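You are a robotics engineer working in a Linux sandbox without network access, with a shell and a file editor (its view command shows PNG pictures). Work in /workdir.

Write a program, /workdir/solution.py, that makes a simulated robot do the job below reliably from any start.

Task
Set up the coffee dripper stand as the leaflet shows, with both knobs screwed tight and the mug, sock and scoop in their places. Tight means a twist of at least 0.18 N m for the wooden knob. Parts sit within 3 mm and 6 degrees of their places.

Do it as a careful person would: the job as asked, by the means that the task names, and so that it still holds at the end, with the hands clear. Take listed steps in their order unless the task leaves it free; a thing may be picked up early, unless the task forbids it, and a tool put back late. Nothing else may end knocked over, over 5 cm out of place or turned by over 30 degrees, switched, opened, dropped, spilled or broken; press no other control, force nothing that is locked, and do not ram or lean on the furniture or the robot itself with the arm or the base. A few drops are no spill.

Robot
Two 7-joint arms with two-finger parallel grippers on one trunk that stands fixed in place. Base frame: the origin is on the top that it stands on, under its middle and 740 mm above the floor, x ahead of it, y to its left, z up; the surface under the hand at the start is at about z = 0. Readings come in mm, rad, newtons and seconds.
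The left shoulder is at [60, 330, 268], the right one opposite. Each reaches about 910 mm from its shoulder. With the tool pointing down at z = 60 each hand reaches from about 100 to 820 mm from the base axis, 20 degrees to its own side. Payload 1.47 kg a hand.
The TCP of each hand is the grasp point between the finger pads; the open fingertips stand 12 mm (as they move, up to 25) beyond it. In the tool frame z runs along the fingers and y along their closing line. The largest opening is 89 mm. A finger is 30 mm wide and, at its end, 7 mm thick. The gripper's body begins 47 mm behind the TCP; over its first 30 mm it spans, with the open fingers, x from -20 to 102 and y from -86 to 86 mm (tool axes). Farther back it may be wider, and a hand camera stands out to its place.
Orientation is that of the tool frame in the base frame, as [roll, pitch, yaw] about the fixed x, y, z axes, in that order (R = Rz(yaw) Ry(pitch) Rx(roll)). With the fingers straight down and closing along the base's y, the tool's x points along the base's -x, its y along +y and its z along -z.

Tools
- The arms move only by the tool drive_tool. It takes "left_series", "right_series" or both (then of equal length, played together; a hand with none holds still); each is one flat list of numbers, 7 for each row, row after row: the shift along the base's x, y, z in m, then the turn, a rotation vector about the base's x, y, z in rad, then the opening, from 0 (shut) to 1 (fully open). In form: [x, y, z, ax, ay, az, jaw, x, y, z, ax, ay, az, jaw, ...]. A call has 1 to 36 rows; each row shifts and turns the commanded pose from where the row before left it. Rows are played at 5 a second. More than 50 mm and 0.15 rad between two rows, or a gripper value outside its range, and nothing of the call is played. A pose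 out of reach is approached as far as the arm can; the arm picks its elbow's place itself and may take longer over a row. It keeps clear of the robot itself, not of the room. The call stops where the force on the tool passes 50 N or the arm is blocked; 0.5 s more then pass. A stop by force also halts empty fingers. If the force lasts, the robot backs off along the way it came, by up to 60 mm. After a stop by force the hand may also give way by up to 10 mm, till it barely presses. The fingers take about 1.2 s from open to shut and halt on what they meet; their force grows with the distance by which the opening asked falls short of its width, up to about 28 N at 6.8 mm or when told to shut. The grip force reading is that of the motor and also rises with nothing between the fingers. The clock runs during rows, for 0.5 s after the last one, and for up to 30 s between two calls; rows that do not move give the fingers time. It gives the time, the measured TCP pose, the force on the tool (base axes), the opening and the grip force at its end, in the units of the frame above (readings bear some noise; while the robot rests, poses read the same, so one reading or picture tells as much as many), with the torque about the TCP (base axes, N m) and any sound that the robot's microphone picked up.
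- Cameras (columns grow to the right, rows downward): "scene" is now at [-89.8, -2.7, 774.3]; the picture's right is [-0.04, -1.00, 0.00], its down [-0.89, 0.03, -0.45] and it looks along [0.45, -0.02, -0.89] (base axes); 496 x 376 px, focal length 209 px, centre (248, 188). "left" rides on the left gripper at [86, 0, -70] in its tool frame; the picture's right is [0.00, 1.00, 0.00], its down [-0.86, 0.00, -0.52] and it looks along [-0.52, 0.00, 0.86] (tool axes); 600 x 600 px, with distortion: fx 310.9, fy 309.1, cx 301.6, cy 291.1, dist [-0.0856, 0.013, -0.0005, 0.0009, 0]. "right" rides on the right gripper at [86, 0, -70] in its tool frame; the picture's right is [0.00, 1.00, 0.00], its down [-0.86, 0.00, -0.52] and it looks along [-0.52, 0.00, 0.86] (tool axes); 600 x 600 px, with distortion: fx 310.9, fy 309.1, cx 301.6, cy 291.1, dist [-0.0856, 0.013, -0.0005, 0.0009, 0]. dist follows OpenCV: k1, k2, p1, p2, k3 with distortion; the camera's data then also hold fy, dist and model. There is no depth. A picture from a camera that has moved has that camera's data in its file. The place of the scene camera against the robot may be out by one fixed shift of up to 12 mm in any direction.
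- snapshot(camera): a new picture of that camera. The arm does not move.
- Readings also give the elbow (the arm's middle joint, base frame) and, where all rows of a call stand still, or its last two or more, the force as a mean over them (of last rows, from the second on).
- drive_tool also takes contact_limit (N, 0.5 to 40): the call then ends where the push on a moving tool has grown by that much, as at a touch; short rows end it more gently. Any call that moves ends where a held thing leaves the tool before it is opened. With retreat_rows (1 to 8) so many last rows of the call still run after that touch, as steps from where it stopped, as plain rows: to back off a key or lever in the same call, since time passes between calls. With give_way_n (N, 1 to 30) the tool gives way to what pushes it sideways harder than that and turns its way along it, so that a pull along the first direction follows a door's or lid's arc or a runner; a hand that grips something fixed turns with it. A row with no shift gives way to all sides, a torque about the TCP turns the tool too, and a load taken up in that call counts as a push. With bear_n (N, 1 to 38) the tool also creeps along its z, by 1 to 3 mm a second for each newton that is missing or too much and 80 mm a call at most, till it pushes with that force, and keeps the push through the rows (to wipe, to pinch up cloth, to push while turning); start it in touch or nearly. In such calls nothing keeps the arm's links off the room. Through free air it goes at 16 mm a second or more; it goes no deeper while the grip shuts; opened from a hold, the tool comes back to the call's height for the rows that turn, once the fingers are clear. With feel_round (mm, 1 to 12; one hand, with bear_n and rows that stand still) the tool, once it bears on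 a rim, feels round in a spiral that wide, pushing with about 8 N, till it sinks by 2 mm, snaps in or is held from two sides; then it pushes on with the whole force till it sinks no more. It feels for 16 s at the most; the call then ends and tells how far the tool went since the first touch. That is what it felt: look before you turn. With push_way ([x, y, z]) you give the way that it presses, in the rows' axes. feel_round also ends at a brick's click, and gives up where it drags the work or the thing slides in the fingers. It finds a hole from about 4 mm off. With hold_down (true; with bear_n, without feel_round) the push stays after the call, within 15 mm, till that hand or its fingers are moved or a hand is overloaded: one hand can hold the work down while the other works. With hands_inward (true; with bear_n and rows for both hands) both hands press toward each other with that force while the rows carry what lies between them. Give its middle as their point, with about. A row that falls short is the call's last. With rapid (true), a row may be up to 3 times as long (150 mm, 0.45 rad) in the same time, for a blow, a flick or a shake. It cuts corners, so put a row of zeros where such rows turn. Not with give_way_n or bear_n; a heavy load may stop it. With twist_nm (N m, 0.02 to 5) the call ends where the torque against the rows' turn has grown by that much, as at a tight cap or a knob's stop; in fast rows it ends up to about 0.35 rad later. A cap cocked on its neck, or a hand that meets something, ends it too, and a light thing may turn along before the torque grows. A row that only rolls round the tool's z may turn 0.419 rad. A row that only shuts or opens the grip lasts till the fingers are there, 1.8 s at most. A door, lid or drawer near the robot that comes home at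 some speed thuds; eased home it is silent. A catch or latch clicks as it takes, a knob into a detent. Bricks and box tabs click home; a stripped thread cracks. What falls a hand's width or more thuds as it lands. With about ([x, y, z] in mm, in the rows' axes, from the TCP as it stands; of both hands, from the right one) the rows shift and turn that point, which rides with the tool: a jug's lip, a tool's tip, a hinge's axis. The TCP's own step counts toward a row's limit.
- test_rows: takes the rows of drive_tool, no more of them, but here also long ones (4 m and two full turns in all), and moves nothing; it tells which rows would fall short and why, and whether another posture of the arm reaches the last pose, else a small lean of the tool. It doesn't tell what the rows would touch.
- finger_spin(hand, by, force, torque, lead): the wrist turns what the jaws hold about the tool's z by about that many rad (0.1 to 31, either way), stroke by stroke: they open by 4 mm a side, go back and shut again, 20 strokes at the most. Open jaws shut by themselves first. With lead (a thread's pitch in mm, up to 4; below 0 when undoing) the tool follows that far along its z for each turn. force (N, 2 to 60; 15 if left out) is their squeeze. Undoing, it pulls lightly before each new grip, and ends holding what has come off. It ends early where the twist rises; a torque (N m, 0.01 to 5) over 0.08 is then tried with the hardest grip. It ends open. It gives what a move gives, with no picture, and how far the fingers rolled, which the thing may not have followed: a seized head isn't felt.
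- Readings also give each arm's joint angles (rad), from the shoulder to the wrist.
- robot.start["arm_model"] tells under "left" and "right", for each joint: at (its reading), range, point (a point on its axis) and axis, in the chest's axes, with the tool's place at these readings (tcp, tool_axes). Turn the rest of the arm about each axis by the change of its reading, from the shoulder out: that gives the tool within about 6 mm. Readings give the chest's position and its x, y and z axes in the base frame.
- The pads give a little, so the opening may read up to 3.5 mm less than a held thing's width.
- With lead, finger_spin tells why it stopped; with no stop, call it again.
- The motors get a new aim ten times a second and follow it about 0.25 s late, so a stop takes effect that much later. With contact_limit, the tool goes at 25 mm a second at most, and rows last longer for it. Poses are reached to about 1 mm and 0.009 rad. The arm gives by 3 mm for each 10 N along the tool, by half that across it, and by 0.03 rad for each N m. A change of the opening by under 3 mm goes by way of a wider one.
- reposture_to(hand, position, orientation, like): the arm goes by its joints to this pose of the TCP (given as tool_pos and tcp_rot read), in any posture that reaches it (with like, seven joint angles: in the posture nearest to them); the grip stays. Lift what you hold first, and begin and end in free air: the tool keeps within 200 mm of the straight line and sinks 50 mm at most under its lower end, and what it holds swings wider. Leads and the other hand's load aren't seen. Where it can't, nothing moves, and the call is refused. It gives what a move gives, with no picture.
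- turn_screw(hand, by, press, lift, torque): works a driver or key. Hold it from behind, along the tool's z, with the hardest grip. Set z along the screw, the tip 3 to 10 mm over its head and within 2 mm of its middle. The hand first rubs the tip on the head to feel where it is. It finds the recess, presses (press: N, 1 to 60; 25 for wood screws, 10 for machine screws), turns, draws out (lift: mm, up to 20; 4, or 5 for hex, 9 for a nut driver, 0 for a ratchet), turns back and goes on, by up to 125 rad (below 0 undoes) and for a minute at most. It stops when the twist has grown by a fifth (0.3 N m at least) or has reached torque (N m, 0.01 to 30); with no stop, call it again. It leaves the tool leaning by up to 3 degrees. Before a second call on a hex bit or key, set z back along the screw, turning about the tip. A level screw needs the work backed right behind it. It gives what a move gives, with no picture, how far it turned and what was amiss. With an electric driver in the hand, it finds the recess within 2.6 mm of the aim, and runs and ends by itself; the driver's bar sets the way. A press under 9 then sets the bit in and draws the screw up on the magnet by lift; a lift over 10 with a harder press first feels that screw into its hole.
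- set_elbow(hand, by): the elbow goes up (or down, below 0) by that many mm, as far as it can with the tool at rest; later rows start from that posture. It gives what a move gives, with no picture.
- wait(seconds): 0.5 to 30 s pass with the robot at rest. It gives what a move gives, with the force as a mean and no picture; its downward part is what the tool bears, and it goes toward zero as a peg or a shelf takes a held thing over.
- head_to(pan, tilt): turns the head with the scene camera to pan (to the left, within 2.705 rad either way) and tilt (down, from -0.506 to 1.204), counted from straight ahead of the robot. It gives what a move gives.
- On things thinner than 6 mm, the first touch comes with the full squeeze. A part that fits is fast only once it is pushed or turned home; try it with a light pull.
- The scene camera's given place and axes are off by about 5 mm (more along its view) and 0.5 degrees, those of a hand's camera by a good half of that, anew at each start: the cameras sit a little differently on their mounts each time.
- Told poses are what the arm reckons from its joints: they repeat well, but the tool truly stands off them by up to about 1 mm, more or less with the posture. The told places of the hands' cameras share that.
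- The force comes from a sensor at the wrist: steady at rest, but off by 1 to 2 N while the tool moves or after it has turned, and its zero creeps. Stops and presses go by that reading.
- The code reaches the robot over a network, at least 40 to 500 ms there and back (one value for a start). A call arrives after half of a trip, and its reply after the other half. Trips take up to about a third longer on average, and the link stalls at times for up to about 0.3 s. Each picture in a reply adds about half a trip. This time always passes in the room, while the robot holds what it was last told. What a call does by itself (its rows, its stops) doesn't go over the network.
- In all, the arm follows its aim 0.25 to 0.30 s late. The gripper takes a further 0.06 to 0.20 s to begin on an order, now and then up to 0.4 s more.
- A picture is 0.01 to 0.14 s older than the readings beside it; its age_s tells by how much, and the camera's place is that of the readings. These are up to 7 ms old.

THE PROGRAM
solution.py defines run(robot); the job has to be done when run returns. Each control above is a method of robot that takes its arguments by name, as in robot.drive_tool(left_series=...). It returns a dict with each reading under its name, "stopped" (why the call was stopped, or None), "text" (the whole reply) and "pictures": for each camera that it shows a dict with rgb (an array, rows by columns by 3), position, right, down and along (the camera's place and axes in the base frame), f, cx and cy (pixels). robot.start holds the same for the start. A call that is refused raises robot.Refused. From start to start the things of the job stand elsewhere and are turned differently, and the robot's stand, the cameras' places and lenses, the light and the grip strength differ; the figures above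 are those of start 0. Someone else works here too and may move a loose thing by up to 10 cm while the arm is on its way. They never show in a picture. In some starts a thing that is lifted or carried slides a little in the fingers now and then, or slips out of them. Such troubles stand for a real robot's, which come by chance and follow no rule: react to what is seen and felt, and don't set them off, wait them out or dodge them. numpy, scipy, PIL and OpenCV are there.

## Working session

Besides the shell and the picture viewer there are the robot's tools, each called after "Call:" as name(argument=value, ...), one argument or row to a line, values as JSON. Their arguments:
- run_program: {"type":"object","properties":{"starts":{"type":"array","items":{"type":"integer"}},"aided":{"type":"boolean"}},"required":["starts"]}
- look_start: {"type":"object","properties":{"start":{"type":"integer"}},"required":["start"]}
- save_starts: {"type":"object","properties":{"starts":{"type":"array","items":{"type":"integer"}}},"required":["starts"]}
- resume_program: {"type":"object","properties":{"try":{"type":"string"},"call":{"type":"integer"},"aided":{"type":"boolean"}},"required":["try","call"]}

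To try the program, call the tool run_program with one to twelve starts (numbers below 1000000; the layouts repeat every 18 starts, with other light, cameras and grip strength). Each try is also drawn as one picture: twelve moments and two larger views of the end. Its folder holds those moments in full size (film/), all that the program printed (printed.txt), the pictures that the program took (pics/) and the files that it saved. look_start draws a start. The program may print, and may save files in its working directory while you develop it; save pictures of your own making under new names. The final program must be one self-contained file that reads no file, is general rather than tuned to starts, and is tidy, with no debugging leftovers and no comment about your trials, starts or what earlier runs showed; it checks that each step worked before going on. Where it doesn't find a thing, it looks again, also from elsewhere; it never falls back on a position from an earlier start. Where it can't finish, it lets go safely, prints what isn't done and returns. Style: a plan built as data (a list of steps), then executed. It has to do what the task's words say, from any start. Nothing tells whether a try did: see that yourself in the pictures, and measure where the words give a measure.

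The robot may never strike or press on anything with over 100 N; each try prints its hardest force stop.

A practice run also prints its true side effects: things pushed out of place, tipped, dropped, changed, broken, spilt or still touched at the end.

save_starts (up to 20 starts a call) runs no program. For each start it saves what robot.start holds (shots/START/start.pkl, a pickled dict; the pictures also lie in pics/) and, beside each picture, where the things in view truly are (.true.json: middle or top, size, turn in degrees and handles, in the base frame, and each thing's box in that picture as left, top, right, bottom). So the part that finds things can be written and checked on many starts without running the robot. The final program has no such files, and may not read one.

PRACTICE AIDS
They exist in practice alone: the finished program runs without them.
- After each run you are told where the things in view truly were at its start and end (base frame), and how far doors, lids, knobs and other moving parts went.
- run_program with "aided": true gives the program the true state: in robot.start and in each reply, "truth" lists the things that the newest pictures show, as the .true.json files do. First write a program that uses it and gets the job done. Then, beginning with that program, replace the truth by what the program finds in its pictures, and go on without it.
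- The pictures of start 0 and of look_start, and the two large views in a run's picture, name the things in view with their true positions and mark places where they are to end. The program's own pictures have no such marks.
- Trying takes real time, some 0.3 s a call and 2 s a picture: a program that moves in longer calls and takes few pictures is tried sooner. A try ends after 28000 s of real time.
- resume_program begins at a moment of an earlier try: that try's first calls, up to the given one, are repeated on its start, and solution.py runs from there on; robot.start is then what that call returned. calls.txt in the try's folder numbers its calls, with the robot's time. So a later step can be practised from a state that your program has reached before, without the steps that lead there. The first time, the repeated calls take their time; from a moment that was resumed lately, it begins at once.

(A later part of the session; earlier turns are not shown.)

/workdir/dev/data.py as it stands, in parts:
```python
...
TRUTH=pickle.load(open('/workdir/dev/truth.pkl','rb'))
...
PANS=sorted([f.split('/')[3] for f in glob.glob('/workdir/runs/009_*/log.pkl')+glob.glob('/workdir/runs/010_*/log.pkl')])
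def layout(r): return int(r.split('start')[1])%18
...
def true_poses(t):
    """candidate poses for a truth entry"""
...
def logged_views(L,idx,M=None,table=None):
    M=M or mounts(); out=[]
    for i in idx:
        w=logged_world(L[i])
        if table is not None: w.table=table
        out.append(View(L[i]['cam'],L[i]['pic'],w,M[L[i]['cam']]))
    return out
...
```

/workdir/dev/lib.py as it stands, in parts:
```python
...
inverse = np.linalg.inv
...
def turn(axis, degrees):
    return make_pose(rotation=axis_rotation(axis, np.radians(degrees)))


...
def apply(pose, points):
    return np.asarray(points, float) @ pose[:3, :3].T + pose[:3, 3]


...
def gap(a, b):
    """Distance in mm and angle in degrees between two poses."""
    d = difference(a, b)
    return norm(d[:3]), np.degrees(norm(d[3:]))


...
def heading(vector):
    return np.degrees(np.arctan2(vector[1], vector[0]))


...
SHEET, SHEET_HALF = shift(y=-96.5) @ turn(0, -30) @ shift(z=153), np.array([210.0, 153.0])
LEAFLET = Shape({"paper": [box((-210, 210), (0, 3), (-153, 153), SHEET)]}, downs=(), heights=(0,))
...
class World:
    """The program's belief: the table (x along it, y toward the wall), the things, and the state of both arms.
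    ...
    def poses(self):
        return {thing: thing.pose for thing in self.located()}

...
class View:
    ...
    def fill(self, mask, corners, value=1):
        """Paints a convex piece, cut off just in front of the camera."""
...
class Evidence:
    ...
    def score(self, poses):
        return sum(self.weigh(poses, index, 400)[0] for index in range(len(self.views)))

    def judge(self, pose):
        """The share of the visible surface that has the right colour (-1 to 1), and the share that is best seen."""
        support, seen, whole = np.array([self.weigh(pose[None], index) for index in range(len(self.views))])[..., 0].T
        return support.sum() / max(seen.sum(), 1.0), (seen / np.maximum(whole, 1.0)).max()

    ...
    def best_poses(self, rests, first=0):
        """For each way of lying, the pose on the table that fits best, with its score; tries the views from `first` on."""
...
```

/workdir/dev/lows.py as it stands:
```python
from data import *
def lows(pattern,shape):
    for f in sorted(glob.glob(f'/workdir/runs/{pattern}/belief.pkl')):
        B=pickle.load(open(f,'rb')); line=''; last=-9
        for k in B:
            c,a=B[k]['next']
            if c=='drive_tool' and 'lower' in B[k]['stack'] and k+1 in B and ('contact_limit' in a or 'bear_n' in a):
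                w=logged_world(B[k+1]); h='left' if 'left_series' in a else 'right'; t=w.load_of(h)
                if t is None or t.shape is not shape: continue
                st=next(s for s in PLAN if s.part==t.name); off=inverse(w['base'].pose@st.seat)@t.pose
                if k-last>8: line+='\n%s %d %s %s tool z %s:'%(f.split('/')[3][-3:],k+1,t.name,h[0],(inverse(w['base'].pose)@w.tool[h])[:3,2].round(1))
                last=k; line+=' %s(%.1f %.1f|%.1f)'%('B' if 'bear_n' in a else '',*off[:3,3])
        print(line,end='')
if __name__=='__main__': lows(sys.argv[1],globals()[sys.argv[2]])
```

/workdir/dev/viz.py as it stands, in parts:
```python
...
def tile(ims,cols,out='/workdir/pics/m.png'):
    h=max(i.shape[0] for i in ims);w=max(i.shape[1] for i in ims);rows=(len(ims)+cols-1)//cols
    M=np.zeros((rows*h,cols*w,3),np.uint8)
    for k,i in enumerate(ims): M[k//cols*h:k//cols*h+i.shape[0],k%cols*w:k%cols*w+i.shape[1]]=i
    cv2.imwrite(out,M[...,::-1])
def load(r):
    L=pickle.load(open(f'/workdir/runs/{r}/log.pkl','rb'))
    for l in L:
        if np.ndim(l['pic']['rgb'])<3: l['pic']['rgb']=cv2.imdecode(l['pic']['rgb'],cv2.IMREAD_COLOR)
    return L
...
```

View /workdir/pics/m.png

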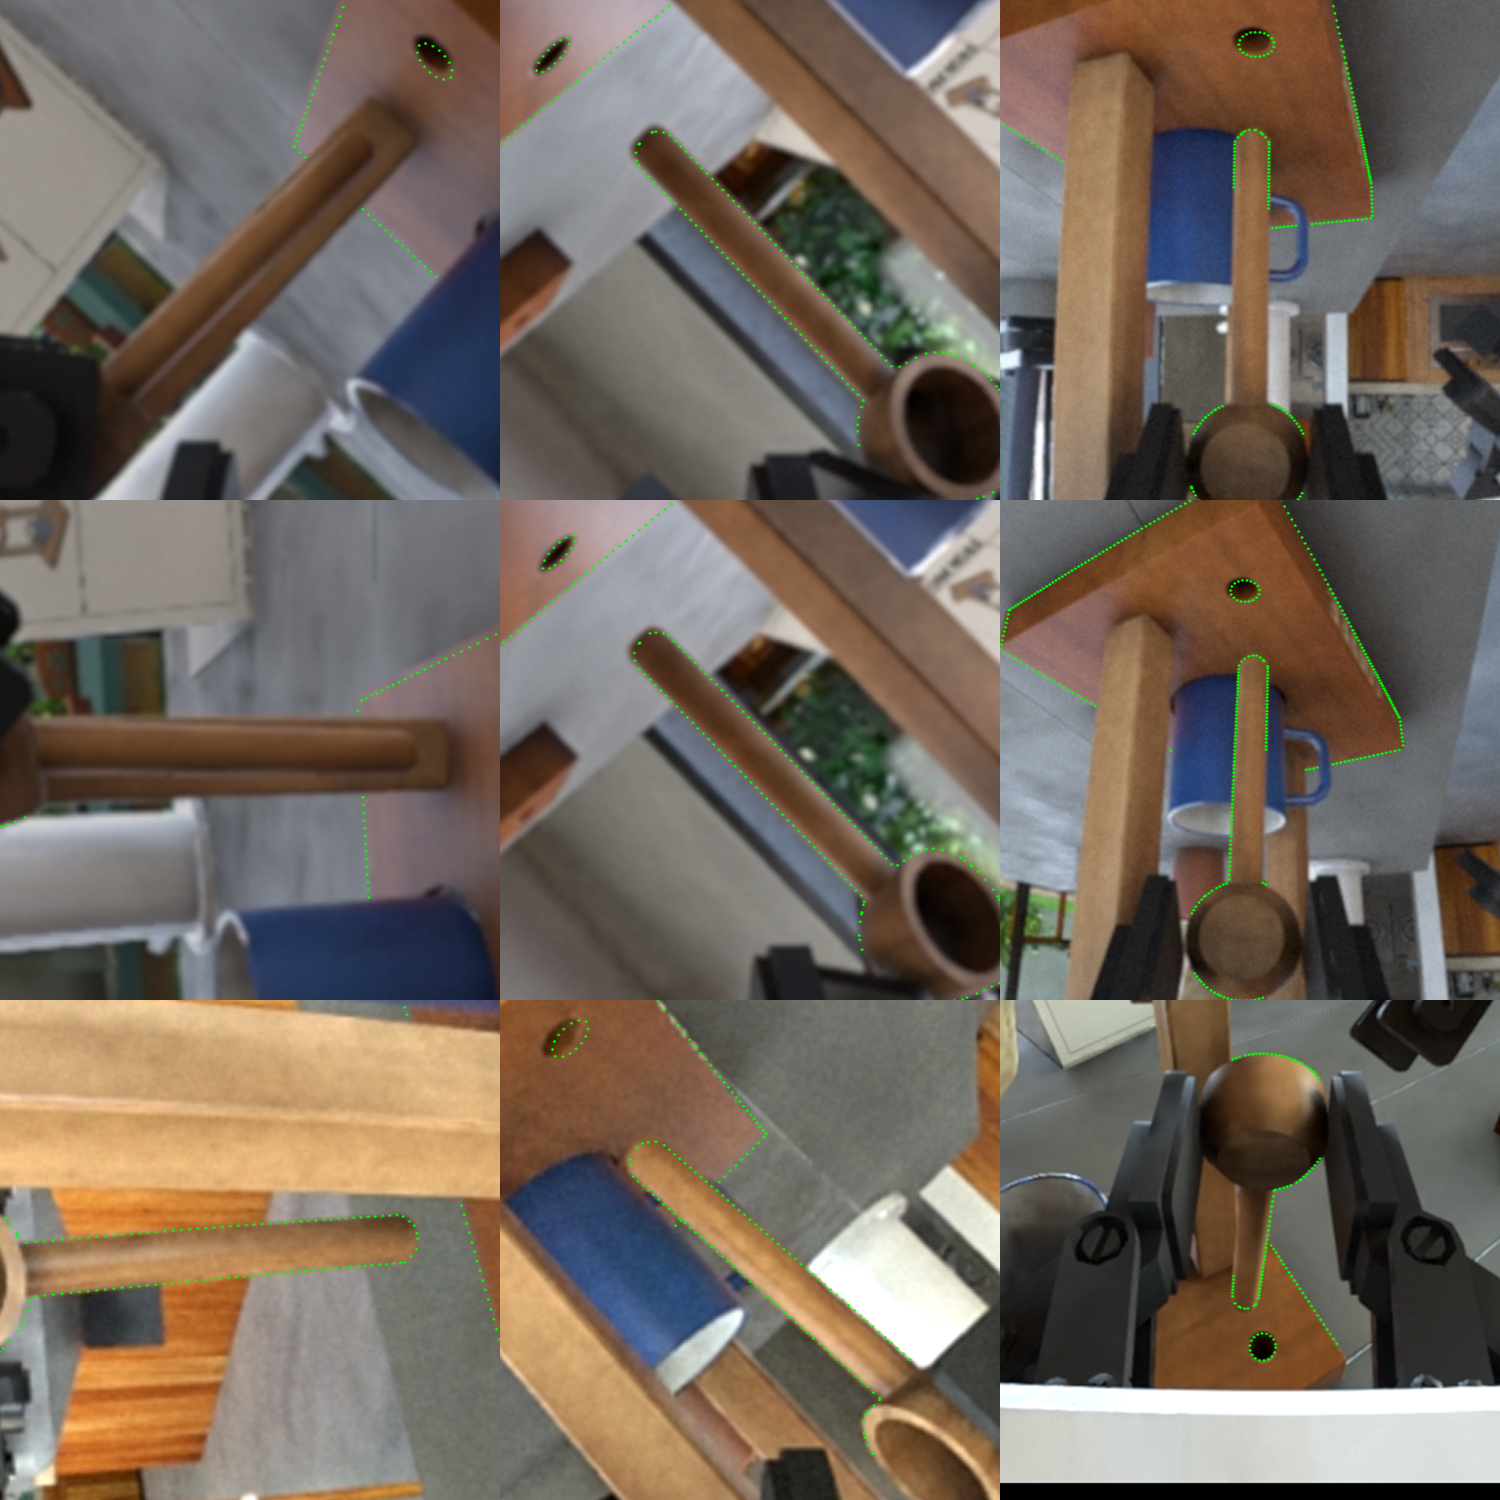

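```bash
cd /workdir/dev; export OMP_NUM_THREADS=1 OPENBLAS_NUM_THREADS=1; python3 lows.py '018_*' POST; echo; python3 lows.py '018_*' TOP; echo;  python3 lows.py '018_*' SOCK; echo; python3 lows.py '018_*' MUG; echo; python3 lows.py '018_*' KNOB
```

```text
126 189 post A l tool z [ 0. -1.  0.]: (-0.2 -0.9|1.2) B(-0.1 -0.8|1.1)
126 225 post B l tool z [ 0.  -1.  -0.3]: (0.5 0.2|0.2) B(0.2 0.2|0.1)
127 144 post B l tool z [ 0.1 -1.   0. ]: (0.5 0.1|16.0) (1.4 -0.4|13.7) (-1.2 -1.3|15.8) (-1.0 0.7|15.8) (1.3 -0.3|12.7)
127 178 post B l tool z [-1. -0.  0.]: (0.4 0.2|1.1) B(-0.6 0.3|0.7)
127 220 post A l tool z [-0. -1.  0.]: (0.1 0.1|15.2) (0.4 1.1|15.1) (-0.4 -0.7|13.7) (-1.1 0.5|14.9) (0.8 -0.8|14.9)
127 266 post A l tool z [ 0. -1.  0.]: (-0.9 -0.1|13.7) (1.3 1.2|15.1) (-0.8 -0.5|0.4) B(-0.7 -1.4|0.1)
128 166 post A l tool z [-0. -1.  0.]: (-0.4 -0.4|0.4) B(-0.2 -0.4|0.3)
128 204 post B l tool z [-0. -1.  0.]: (-0.7 -0.7|14.6) (1.1 0.3|-0.3) B(1.2 0.2|-0.3)
129 104 post B l tool z [ 1.   0.  -0.2]: (0.3 -0.4|1.1) B(1.7 -0.5|0.9)
129 143 post A l tool z [ 1.  0. -0.]: (0.0 -0.3|0.8) B(1.3 -0.1|0.3)
130 97 post A l tool z [1. 0. 0.]: (-0.1 0.4|0.9) B(0.3 0.8|0.7)
130 130 post B r tool z [-0. -1.  0.]: (0.5 -0.5|13.7) (0.1 0.5|14.5) (1.0 -0.3|0.8) B(0.8 -0.7|0.4)
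131 120 post A l tool z [ 0.   1.  -0.3]: (0.4 0.0|-0.4) B(0.5 0.1|-0.4)
131 154 post B l tool z [-0.1  1.  -0.3]: (0.3 0.0|6.0) B(0.7 0.6|-0.4)
132 136 post B l tool z [-1.  0.  0.]: (0.1 0.5|0.9) B(-0.5 0.5|0.8)
132 177 post A l tool z [ 1.  -0.1 -0.3]: (-0.7 -0.3|13.7) (-0.2 -0.1|14.8) (-0.6 -0.3|13.4) (0.6 1.5|15.0) (-0.5 -0.4|13.6)
132 216 post A l tool z [ 1.  -0.  -0.3]: (-0.1 -0.7|14.8) (0.8 -0.7|14.8) (0.1 0.9|-0.0) B(0.1 0.6|-0.3)
133 125 post A l tool z [0. 1. 0.]: (-0.4 0.1|0.1) B(-0.3 -0.0|-0.1)
133 165 post B l tool z [-0.  1.  0.]: (0.2 0.4|-0.6) B(0.6 0.4|-0.8)
134 111 post A l tool z [ 0.  1. -0.]: (-0.7 0.0|15.5) (-1.8 -0.6|0.7) B(-2.0 -0.4|0.5)
134 154 post B l tool z [-0.   1.  -0.3]: (0.2 0.1|0.4) B(0.3 0.1|0.4)
135 143 post A r tool z [ 0.  -1.  -0.3]: (-1.0 -0.2|0.2) B(-1.3 -0.7|0.1)
135 203 post B r tool z [ 0.  -1.  -0.1]: (0.9 -0.5|13.6) (-1.7 0.3|15.4) (0.9 -0.6|13.6) (-0.4 -0.8|15.5) (-0.1 1.4|15.5)
135 240 post B r tool z [ 0.  -1.  -0.1]: (0.0 0.5|14.8) (-1.0 -0.4|15.0) (1.4 -0.7|-0.2) B(1.1 -1.0|-0.2)
136 184 post A l tool z [0. 1. 0.]: (-0.6 0.3|0.8) B(-0.6 0.5|0.8)
136 217 post B l tool z [-0. -1. -0.]: (0.4 -0.2|0.2) B(0.8 -0.9|0.1)
137 107 post B l tool z [-1.  -0.1 -0. ]: (0.4 1.3|12.9) (1.3 -1.0|13.7) (0.1 0.7|16.0) (1.2 0.1|1.9) B(1.0 -0.2|0.9)
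137 165 post A l tool z [1. 0. 0.]: (-0.3 -0.6|14.1) (0.4 -0.7|14.2) (-0.1 1.4|15.9) (0.8 1.0|15.6) (0.1 -0.7|14.0)
137 191 post A l tool z [1. 0. 0.]: (-0.1 -0.2|16.3) (0.3 -0.7|16.3) (-0.7 1.3|16.3) (1.0 1.8|16.2) (-1.4 -0.7|15.8) (0.3 0.2|16.6) (1.2 -0.4|16.7) (-0.7 0.4|16.8) (0.8 0.6|16.7) (-1.0 -0.1|16.7)
137 275 post A r tool z [-0.  -1.  -0.3]: (-0.1 -0.4|13.9) (0.2 -0.8|14.5) (-0.5 0.2|0.8) B(0.1 0.1|1.2)

126 262 top r tool z [-0.3 -0.  -1. ]: (-0.4 -1.8|0.3)
127 314 top l tool z [ 0.  0. -1.]: (0.0 0.2|1.0)
128 244 top l tool z [ 0.  0. -1.]: (0.2 0.8|0.6)
129 179 top l tool z [ 0.  0. -1.]: (0.1 -0.2|0.2)
130 174 top l tool z [ 0. -0. -1.]: (0.2 0.0|0.5)
131 197 top r tool z [ 0.3  0.  -1. ]: (-0.9 1.0|-0.9)
132 270 top l tool z [ 0. -0. -1.]: (0.0 -0.9|0.1)
133 205 top l tool z [-0. -0. -1.]: (-0.3 1.0|0.1)
134 190 top l tool z [ 0.  0. -1.]: (-0.6 -0.1|0.5)
135 287 top l tool z [ 0.  0. -1.]: (0.1 0.1|0.7)
136 251 top l tool z [ 0.  0. -1.]: (0.6 -0.4|0.3)
137 326 top l tool z [ 0.  0. -1.]: (0.4 -1.0|1.0)

126 558 sock r tool z [ 0.6 -0.3 -0.7]: (0.9 1.3|-0.1)
127 570 sock l tool z [-0.3 -0.  -0.9]: (0.5 0.6|0.4)
128 532 sock l tool z [-0.2  0.2 -1. ]: (0.6 -0.0|0.4)
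129 466 sock l tool z [ 0.6 -0.3 -0.7]: (0.8 -0.4|-0.3)
131 458 sock l tool z [-0. -0. -1.]: (-0.5 0.1|-0.4)
132 529 sock r tool z [ 0.9  0.2 -0.3]: (-0.2 2.4|-0.1)
133 464 sock l tool z [ 0. -0. -1.]: (-0.9 -1.0|0.7)
134 428 sock l tool z [-0.  0. -1.]: (-0.7 2.0|0.5)
136 511 sock r tool z [ 0.7 -0.1 -0.7]: (0.2 -1.6|-0.5)
137 572 sock r tool z [ 0.9  0.2 -0.4]: (-0.5 1.0|0.3)

126 143 mug l tool z [ 0.  0. -1.]: (-0.2 0.3|0.6)
127 90 mug r tool z [ 0.  0. -1.]: (-0.1 0.2|-0.0)
128 123 mug l tool z [ 0.  -0.3 -0.9]: (0.8 -0.8|-0.4)
129 59 mug l tool z [ 0. -0. -1.]: (0.4 0.7|0.6)
130 58 mug r tool z [ 0.  0. -1.]: (-0.4 -0.4|1.3)
131 77 mug r tool z [ 0.  0. -1.]: (-0.5 0.1|0.5)
132 62 mug l tool z [-0. -0. -1.]: (0.3 0.7|0.8)
132 96 mug r tool z [ 0. -0. -1.]: (-0.4 0.4|0.4)
133 76 mug r tool z [ 0. -0. -1.]: (-0.5 0.4|0.5)
134 70 mug l tool z [ 0.3  0.2 -0.9]: (-0.0 -0.1|-0.0)
135 60 mug l tool z [ 0.  0. -1.]: (-0.5 0.4|0.5)
135 92 mug r tool z [-0. -0. -1.]: (-0.0 0.1|0.4)
136 149 mug l tool z [-0.2 -0.2 -0.9]: (0.4 0.4|-0.3)
137 66 mug l tool z [-0. -0. -1.]: (0.3 0.2|0.3)

126 299 knob A r tool z [-0.  0. -1.]: (-0.4 -0.1|6.2)
126 428 knob B r tool z [-0. -0. -1.]: (-0.3 0.3|6.2)
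127 352 knob A r tool z [-0. -0. -1.]: (-0.6 0.9|5.9)
127 450 knob B r tool z [ 0.  0. -1.]: (-1.3 0.4|6.8)
128 290 knob B r tool z [ 0.  0. -1.]: (0.5 0.8|6.3)
128 395 knob A r tool z [-0. -0. -1.]: (-0.3 1.8|5.4)
129 217 knob A l tool z [-0.  0. -1.]: (0.0 -0.3|5.6)
129 312 knob B l tool z [-0. -0. -1.]: (0.5 -0.4|6.3)
130 210 knob A l tool z [-0.  0. -1.]: (0.3 0.2|8.1) (-1.3 1.0|6.7)
130 324 knob B l tool z [-0.  0. -1.]: (0.3 0.6|5.2)
131 233 knob A l tool z [-0.  0. -1.]: (-0.9 -0.7|4.6)
131 340 knob B l tool z [-0. -0. -1.]: (-0.4 -1.3|6.5)
132 311 knob A r tool z [ 0.  0. -1.]: (-0.1 0.4|5.0)
132 412 knob B l tool z [-0.  0. -1.]: (0.8 0.1|4.8)
133 247 knob A r tool z [ 0.  0. -1.]: (-0.3 0.2|5.7)
133 357 knob B l tool z [ 0. -0. -1.]: (-0.9 0.6|6.5)
134 227 knob A l tool z [-0.  0. -1.]: (-0.9 -0.6|5.4)
134 329 knob B l tool z [ 0.  0. -1.]: (-0.2 0.9|5.1)
135 327 knob A l tool z [ 0.  0. -1.]: (-0.2 -0.3|6.0)
135 343 knob A l tool z [-0.  0. -1.]: (-2.2 -2.5|9.7) (-2.8 -3.3|8.5) (-0.5 -3.5|8.3) (-1.9 -4.3|10.3) (-0.9 -2.1|10.4)
136 291 knob A l tool z [-0.  0. -1.]: (-0.1 -1.7|4.8)
136 380 knob B l tool z [ 0.4 -0.6 -0.7]: (0.5 -0.1|5.5)
137 366 knob A l tool z [ 0.  0. -1.]: (-0.1 0.5|5.3)
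137 464 knob B l tool z [-0.  0. -1.]: (-0.1 0.8|6.1)
```

```bash
cd /workdir/dev; export OMP_NUM_THREADS=1 OPENBLAS_NUM_THREADS=1; cat > leaf.py <<'E'
from data import *
import time
class SE(SheetEvidence):
    def weigh(self, poses, index, count=None):
        s,a,b=super().weigh(poses,index,count)
        return np.where(poses[:,:3,1]@self.world.table[:3,1]>0.75,s,-b),a,b
def first(run,n):
    L=pickle.load(open(f'/workdir/runs/{run}/log.pkl','rb'))[:n]
    for l in L: l['pic']['rgb']=cv2.imdecode(l['pic']['rgb'],cv2.IMREAD_COLOR)
    return L
if __name__=='__main__':
  for f in sorted(glob.glob('/workdir/runs/01[78]_*/log.pkl')):
    run=f.split('/')[3]; L=first(run,11); T=L[-1]['table']
    if T[0,1]>0: T=T@turn(2,180)
    t=next(t for t in TRUTH[layout(run)] if t['name']=='leaflet'); P=true_poses(t)[0]
    out=[]
    for n in (7,10):
        V=logged_views(L,range(n),table=T); w=World(); w.table=T
        t0=time.time(); e=SE(w,V,w['leaflet']); r=e.best_poses(LEAFLET.starts)
        out.append('%s j %.2f/%.2f s %.0f | true j %.2f s %.0f (%.0fs)'%(np.round(gap(r[0][1],P)),*e.judge(r[0][1]),r[0][0],e.judge(P)[0],e.score(P[None])[0],time.time()-t0))
    print(run,layout(run),out)
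E
python3 leaf.py
```

```text
017_start112 4 ['[6. 1.] j 0.76/1.00 s 48807 | true j 0.74 s 47933 (5s)', '[1. 0.] j 0.75/1.00 s 88223 | true j 0.75 s 87830 (11s)']
017_start114 6 ['[18.  1.] j 0.77/1.00 s 14510 | true j 0.65 s 12987 (5s)', '[13.  1.] j 0.73/1.00 s 50907 | true j 0.67 s 47639 (11s)']
017_start118 10 ['[5. 0.] j 0.71/1.00 s 23554 | true j 0.68 s 22890 (6s)', '[3. 1.] j 0.77/1.00 s 74898 | true j 0.75 s 74030 (12s)']
017_start121 13 ['[1. 0.] j 0.78/1.00 s 38329 | true j 0.76 s 37941 (6s)', '[4. 0.] j 0.75/1.00 s 84299 | true j 0.72 s 83482 (12s)']
018_start126 0 ['[4. 0.] j 0.07/1.00 s 3676 | true j 0.06 s 2915 (5s)', '[254.  36.] j 0.21/1.00 s 5900 | true j -0.04 s -8268 (12s)']
018_start127 1 ['[88. 35.] j -1.00/1.00 s 0 | true j -0.86 s -6374 (5s)', '[19.  2.] j 0.66/1.00 s 15478 | true j 0.25 s 7689 (10s)']
018_start128 2 ['[21.  2.] j 0.92/1.00 s 12760 | true j 0.82 s 12058 (6s)', '[8. 1.] j 0.76/1.00 s 53054 | true j 0.65 s 49462 (11s)']
018_start129 3 ['[12.  0.] j 0.21/1.00 s 12044 | true j 0.18 s 10357 (5s)', '[10.  1.] j 0.34/1.00 s 34536 | true j 0.30 s 32172 (12s)']
018_start130 4 ['[5. 0.] j 0.54/1.00 s 27822 | true j 0.50 s 26470 (7s)', '[6. 0.] j 0.50/1.00 s 37799 | true j 0.46 s 35286 (13s)']
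018_start131 5 ['[11.  0.] j 0.69/1.00 s 83256 | true j 0.67 s 81786 (7s)', '[9. 1.] j 0.71/1.00 s 141264 | true j 0.68 s 137988 (14s)']
018_start132 6 ['[30.  0.] j 0.78/1.00 s 25420 | true j 0.64 s 22792 (6s)', '[16.  0.] j 0.79/1.00 s 62166 | true j 0.65 s 56548 (14s)']
018_start133 7 ['[32.  6.] j 0.36/1.00 s 39043 | true j 0.32 s 37574 (5s)', '[3. 0.] j 0.47/1.00 s 87348 | true j 0.47 s 86626 (12s)']
018_start134 8 ['[6. 0.] j 0.74/1.00 s 23215 | true j 0.66 s 21547 (7s)', '[8. 1.] j 0.75/1.00 s 39954 | true j 0.64 s 36943 (13s)']
018_start135 9 ['[10.  0.] j 0.69/1.00 s 11064 | true j 0.52 s 9533 (7s)', '[13.  1.] j 0.55/1.00 s 22712 | true j 0.44 s 19546 (15s)']
018_start136 10 ['[66. 24.] j 0.48/1.00 s 10271 | true j 0.29 s 10181 (7s)', '[6. 1.] j 0.34/1.00 s 25322 | true j 0.33 s 23618 (13s)']
018_start137 11 ['[12.  0.] j 0.80/1.00 s 27340 | true j 0.75 s 26134 (6s)', '[5. 1.] j 0.75/1.00 s 58988 | true j 0.71 s 56466 (13s)']
```

```bash
cd /workdir/dev; export OMP_NUM_THREADS=1 OPENBLAS_NUM_THREADS=1; cat > leaf2.py <<'E'
from leaf import *
ims=[]
for f in sorted(glob.glob('/workdir/runs/01[78]_*/log.pkl')):
    run=f.split('/')[3]; L=first(run,10); T=L[-1]['table']
    if T[0,1]>0: T=T@turn(2,180)
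    t=next(t for t in TRUTH[layout(run)] if t['name']=='leaflet'); P=true_poses(t)[0]
    V=logged_views(L,range(10),table=T); s=''; best=[]
    for i,v in enumerate(V):
        m=np.zeros(v.size[::-1],np.uint8); v.fill(m,apply(P,LEAFLET.corners)); m=(cv2.erode(m,np.ones((7,7)))>0)&~v.hidden
        if m.sum()>2500:
            front=(v.eye-apply(P@SHEET,(0,0,0)))@(P@SHEET)[:3,1]<0
            s+=' %d%s%s %s'%(i,v.camera[0],'F' if front else 'B',np.median(v.tones[m],0).round(2)[[0,2]]); best.append((m.sum(),i,m))
    print(run[-3:],s)
    if run[-3:] in('126','127','129','136'):
        for _,i,m in sorted(best,key=lambda b:-b[0])[:4]:
            im=V[i].rgb.astype(np.uint8).copy(); cv2.drawContours(im,cv2.findContours(m.astype(np.uint8),0,1)[0],-1,(0,255,0),1); cv2.putText(im,'%s %d'%(run[-3:],i),(5,30),0,1,(255,0,0),2); ims.append(cv2.resize(im,None,fx=.7,fy=.7))
        while len(ims)%4: ims.append(ims[-1]*0)
tile(ims,4)
E
python3 leaf2.py
```

```text
112  2sF [0.14 0.4 ] 4sF [0.14 0.44] 5lF [0.11 0.47] 8rF [0.12 0.46] 9lF [0.1  0.45]
114  2sF [0.15 0.27] 4sF [0.14 0.29] 5lF [0.14 0.22] 8lF [0.14 0.3 ] 9lF [0.13 0.3 ]
118  4sF [0.2  0.14] 5lF [0.16 0.41] 8lF [0.17 0.42] 9lF [0.14 0.48]
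121  2sF [0.16 0.34] 4sF [0.16 0.33] 5lF [0.13 0.31] 8lF [0.15 0.31] 9lF [0.12 0.33]
126  3sF [0.06 0.33] 4sF [0.06 0.31] 5lF [0.03 0.46] 7lF [0.04 0.41] 8lF [0.03 0.48]
127  5lB [-0.05  0.76] 9rF [0.12 0.44]
128  4sF [0.15 0.41] 5lF [0.12 0.44] 8lF [0.11 0.49] 9lF [0.1  0.46]
129  4sF [0.11 0.53] 5lF [0.04 0.58] 8rF [0.09 0.59] 9lF [0.06 0.52]
130  2sF [0.09 0.42] 4sF [0.08 0.5 ] 5lF [0.06 0.47] 8rF [0.07 0.49] 9lF [0.06 0.45]
131  2sF [0.13 0.3 ] 4sF [0.12 0.36] 5lF [0.09 0.4 ] 8rF [0.11 0.38] 9lF [0.11 0.38]
132  2sF [0.15 0.34] 3sF [0.15 0.32] 4sF [0.16 0.38] 5lF [0.11 0.39] 8lF [0.13 0.4 ] 9lF [0.11 0.37]
133  5lF [0.05 0.46] 8rF [0.15 0.44] 9lF [0.14 0.47]
134  4sF [0.15 0.33] 5lF [0.12 0.33] 8rF [0.15 0.34] 9rF [0.13 0.28]
135  2sF [0.17 0.22] 4sF [0.18 0.23] 5lF [0.13 0.28] 9lF [0.13 0.24]
136  2sF [ 0.3  -0.01] 4sF [ 0.29 -0.  ] 5lF [0.28 0.23] 8rF [0.3  0.08] 9lF [0.26 0.39]
137  5lF [0.13 0.37] 8rF [0.14 0.47] 9lF [0.12 0.36]
```

View /workdir/pics/m.png

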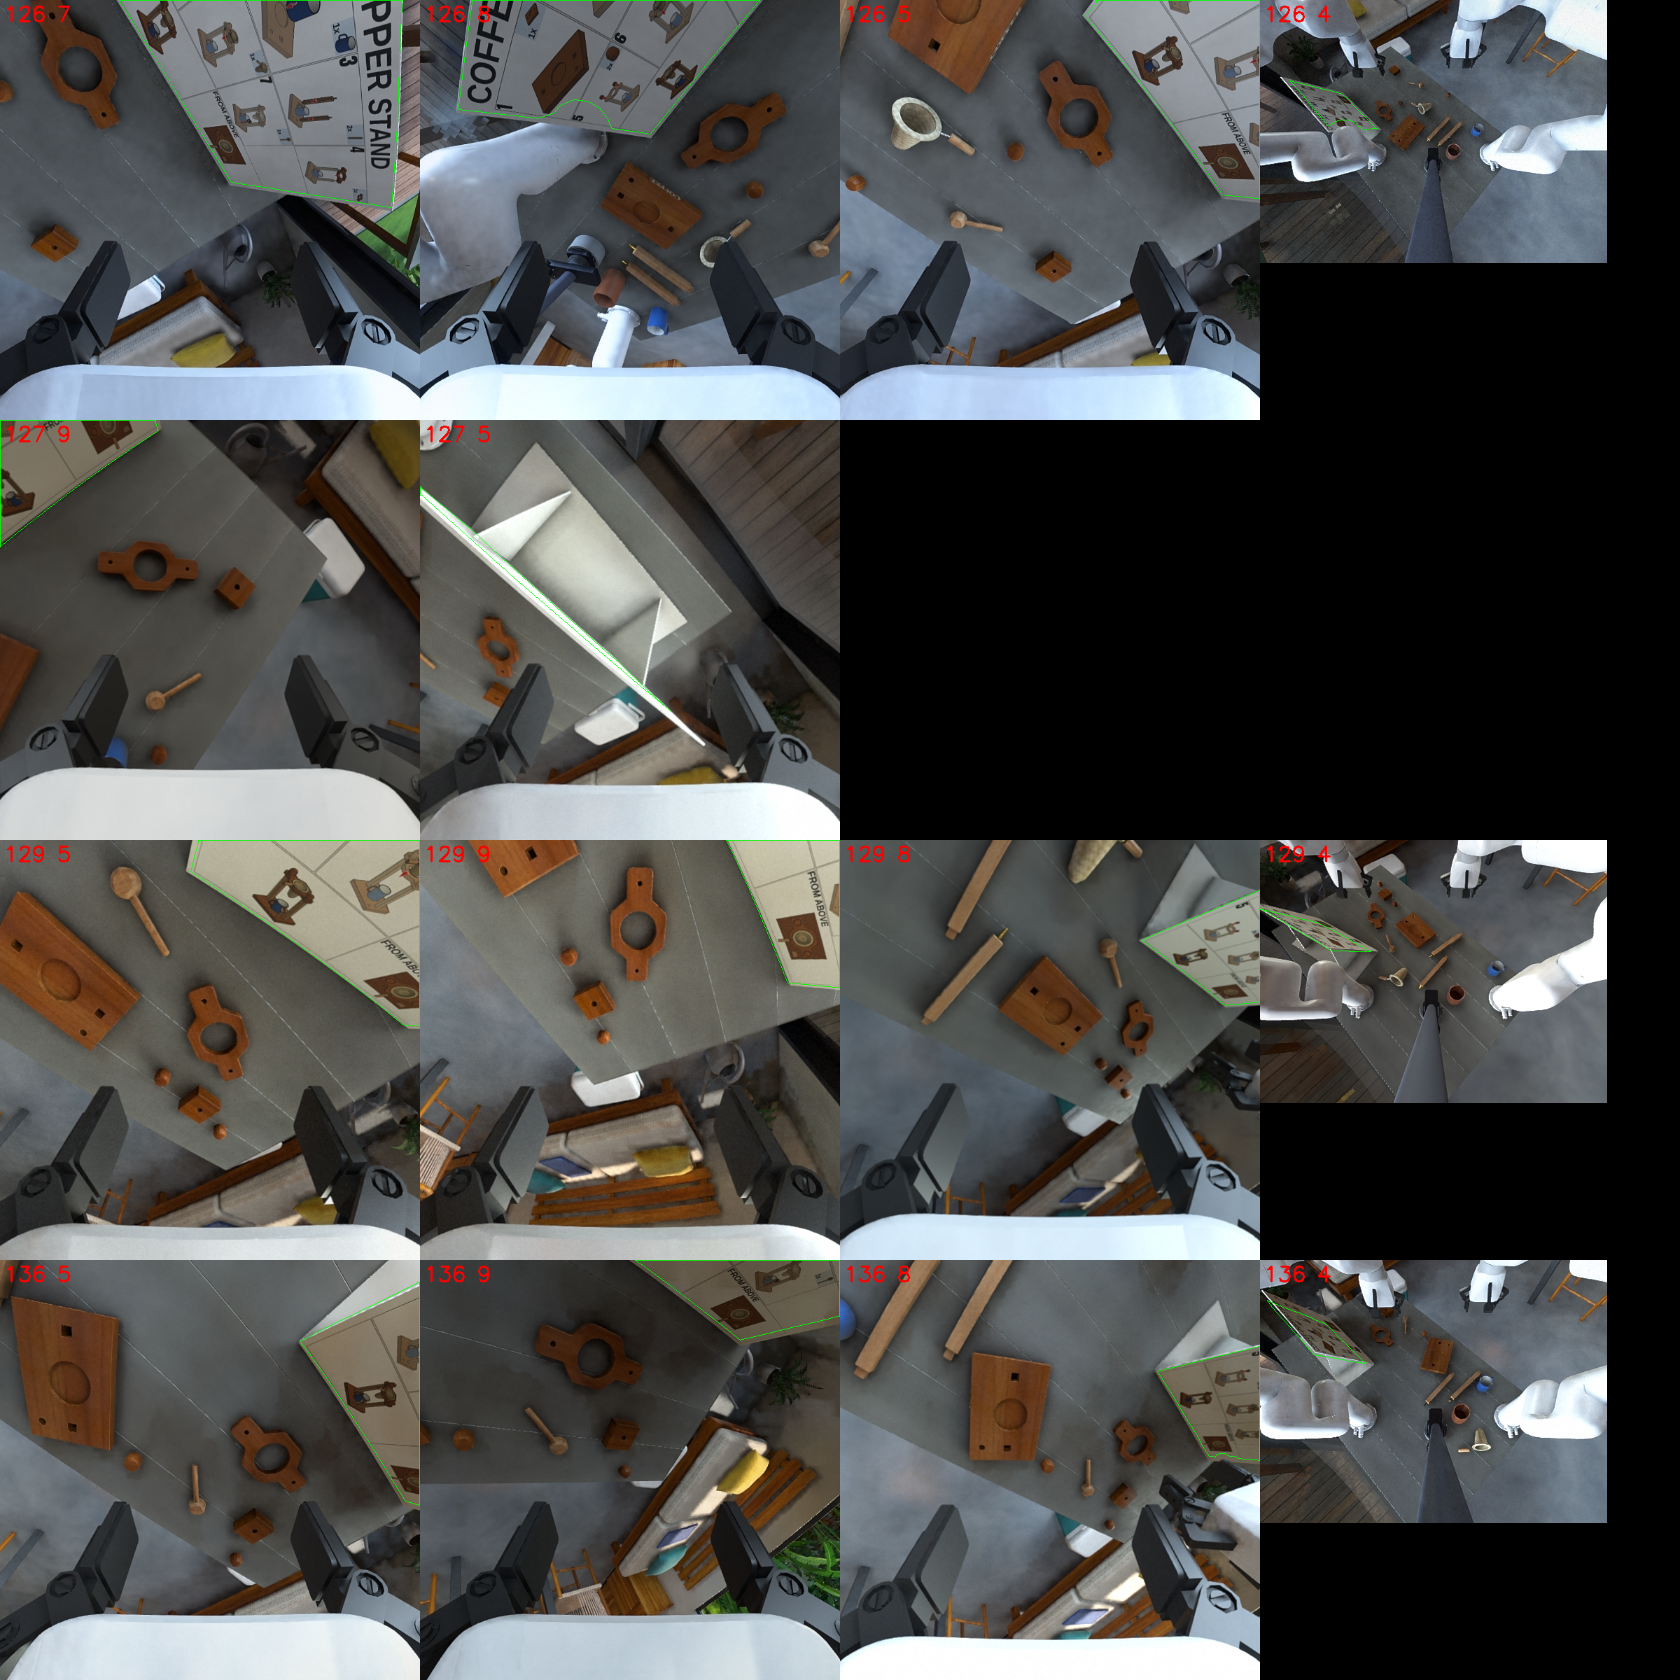

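```bash
cd /workdir/dev; export OMP_NUM_THREADS=1 OPENBLAS_NUM_THREADS=1; python3 - <<'E'
from data import *
T=pickle.load(open('tables.pkl','rb')); print(type(T), list(T)[:3] if isinstance(T,dict) else len(T))
for l in range(18):
    t=next(t for t in TRUTH[l] if t['name']=='leaflet'); P=true_poses(t)[0]
    Tb=T[l] if l in T else None
    if Tb is not None:
        if Tb[0,1]>0: Tb=Tb@turn(2,180)
        R=inverse(Tb)@P; print(l,Tb[:2,3].round(),round(heading(Tb[:3,0])),'leaflet',P[:2,3].round(),'in table',R[:2,3].round(),round(heading(R[:3,0])),'robot in table',inverse(Tb)[:2,3].round())
print(PANS)
E
```

```text
<class 'dict'> ['009_start36', '009_start37', '009_start38']Traceback (most recent call last):
  File "<stdin>", line 4, in <module>
StopIteration
```

```bash
cd /workdir; ls; wc -l src/*; cat build.py
```

```text
build.py
dev
k0.py
lay.py
mont.py
pics
runs
shots
solution.py
src
start0
   228 src/10_geometry.py
   173 src/20_arm.py
   222 src/30_parts.py
   267 src/40_world.py
   191 src/50_body.py
   132 src/60_views.py
   160 src/62_search.py
   182 src/64_fit.py
   254 src/66_eyes.py
   193 src/70_planner.py
   469 src/80_work.py
  2471 total
import glob,sys
s=''.join(open(f).read() for f in sorted(glob.glob('/workdir/src/*.py')))
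open('/workdir/dev/lib.py','w').write(s)
if len(sys.argv)>1 and sys.argv[1]=='final': open('/workdir/solution.py','w').write(s)
elif len(sys.argv)>1 and sys.argv[1]!='lib': open('/workdir/solution.py','w').write(s+'\n\n'+''.join(open(f'/workdir/dev/{a}.py').read() for a in sys.argv[1:]))
```

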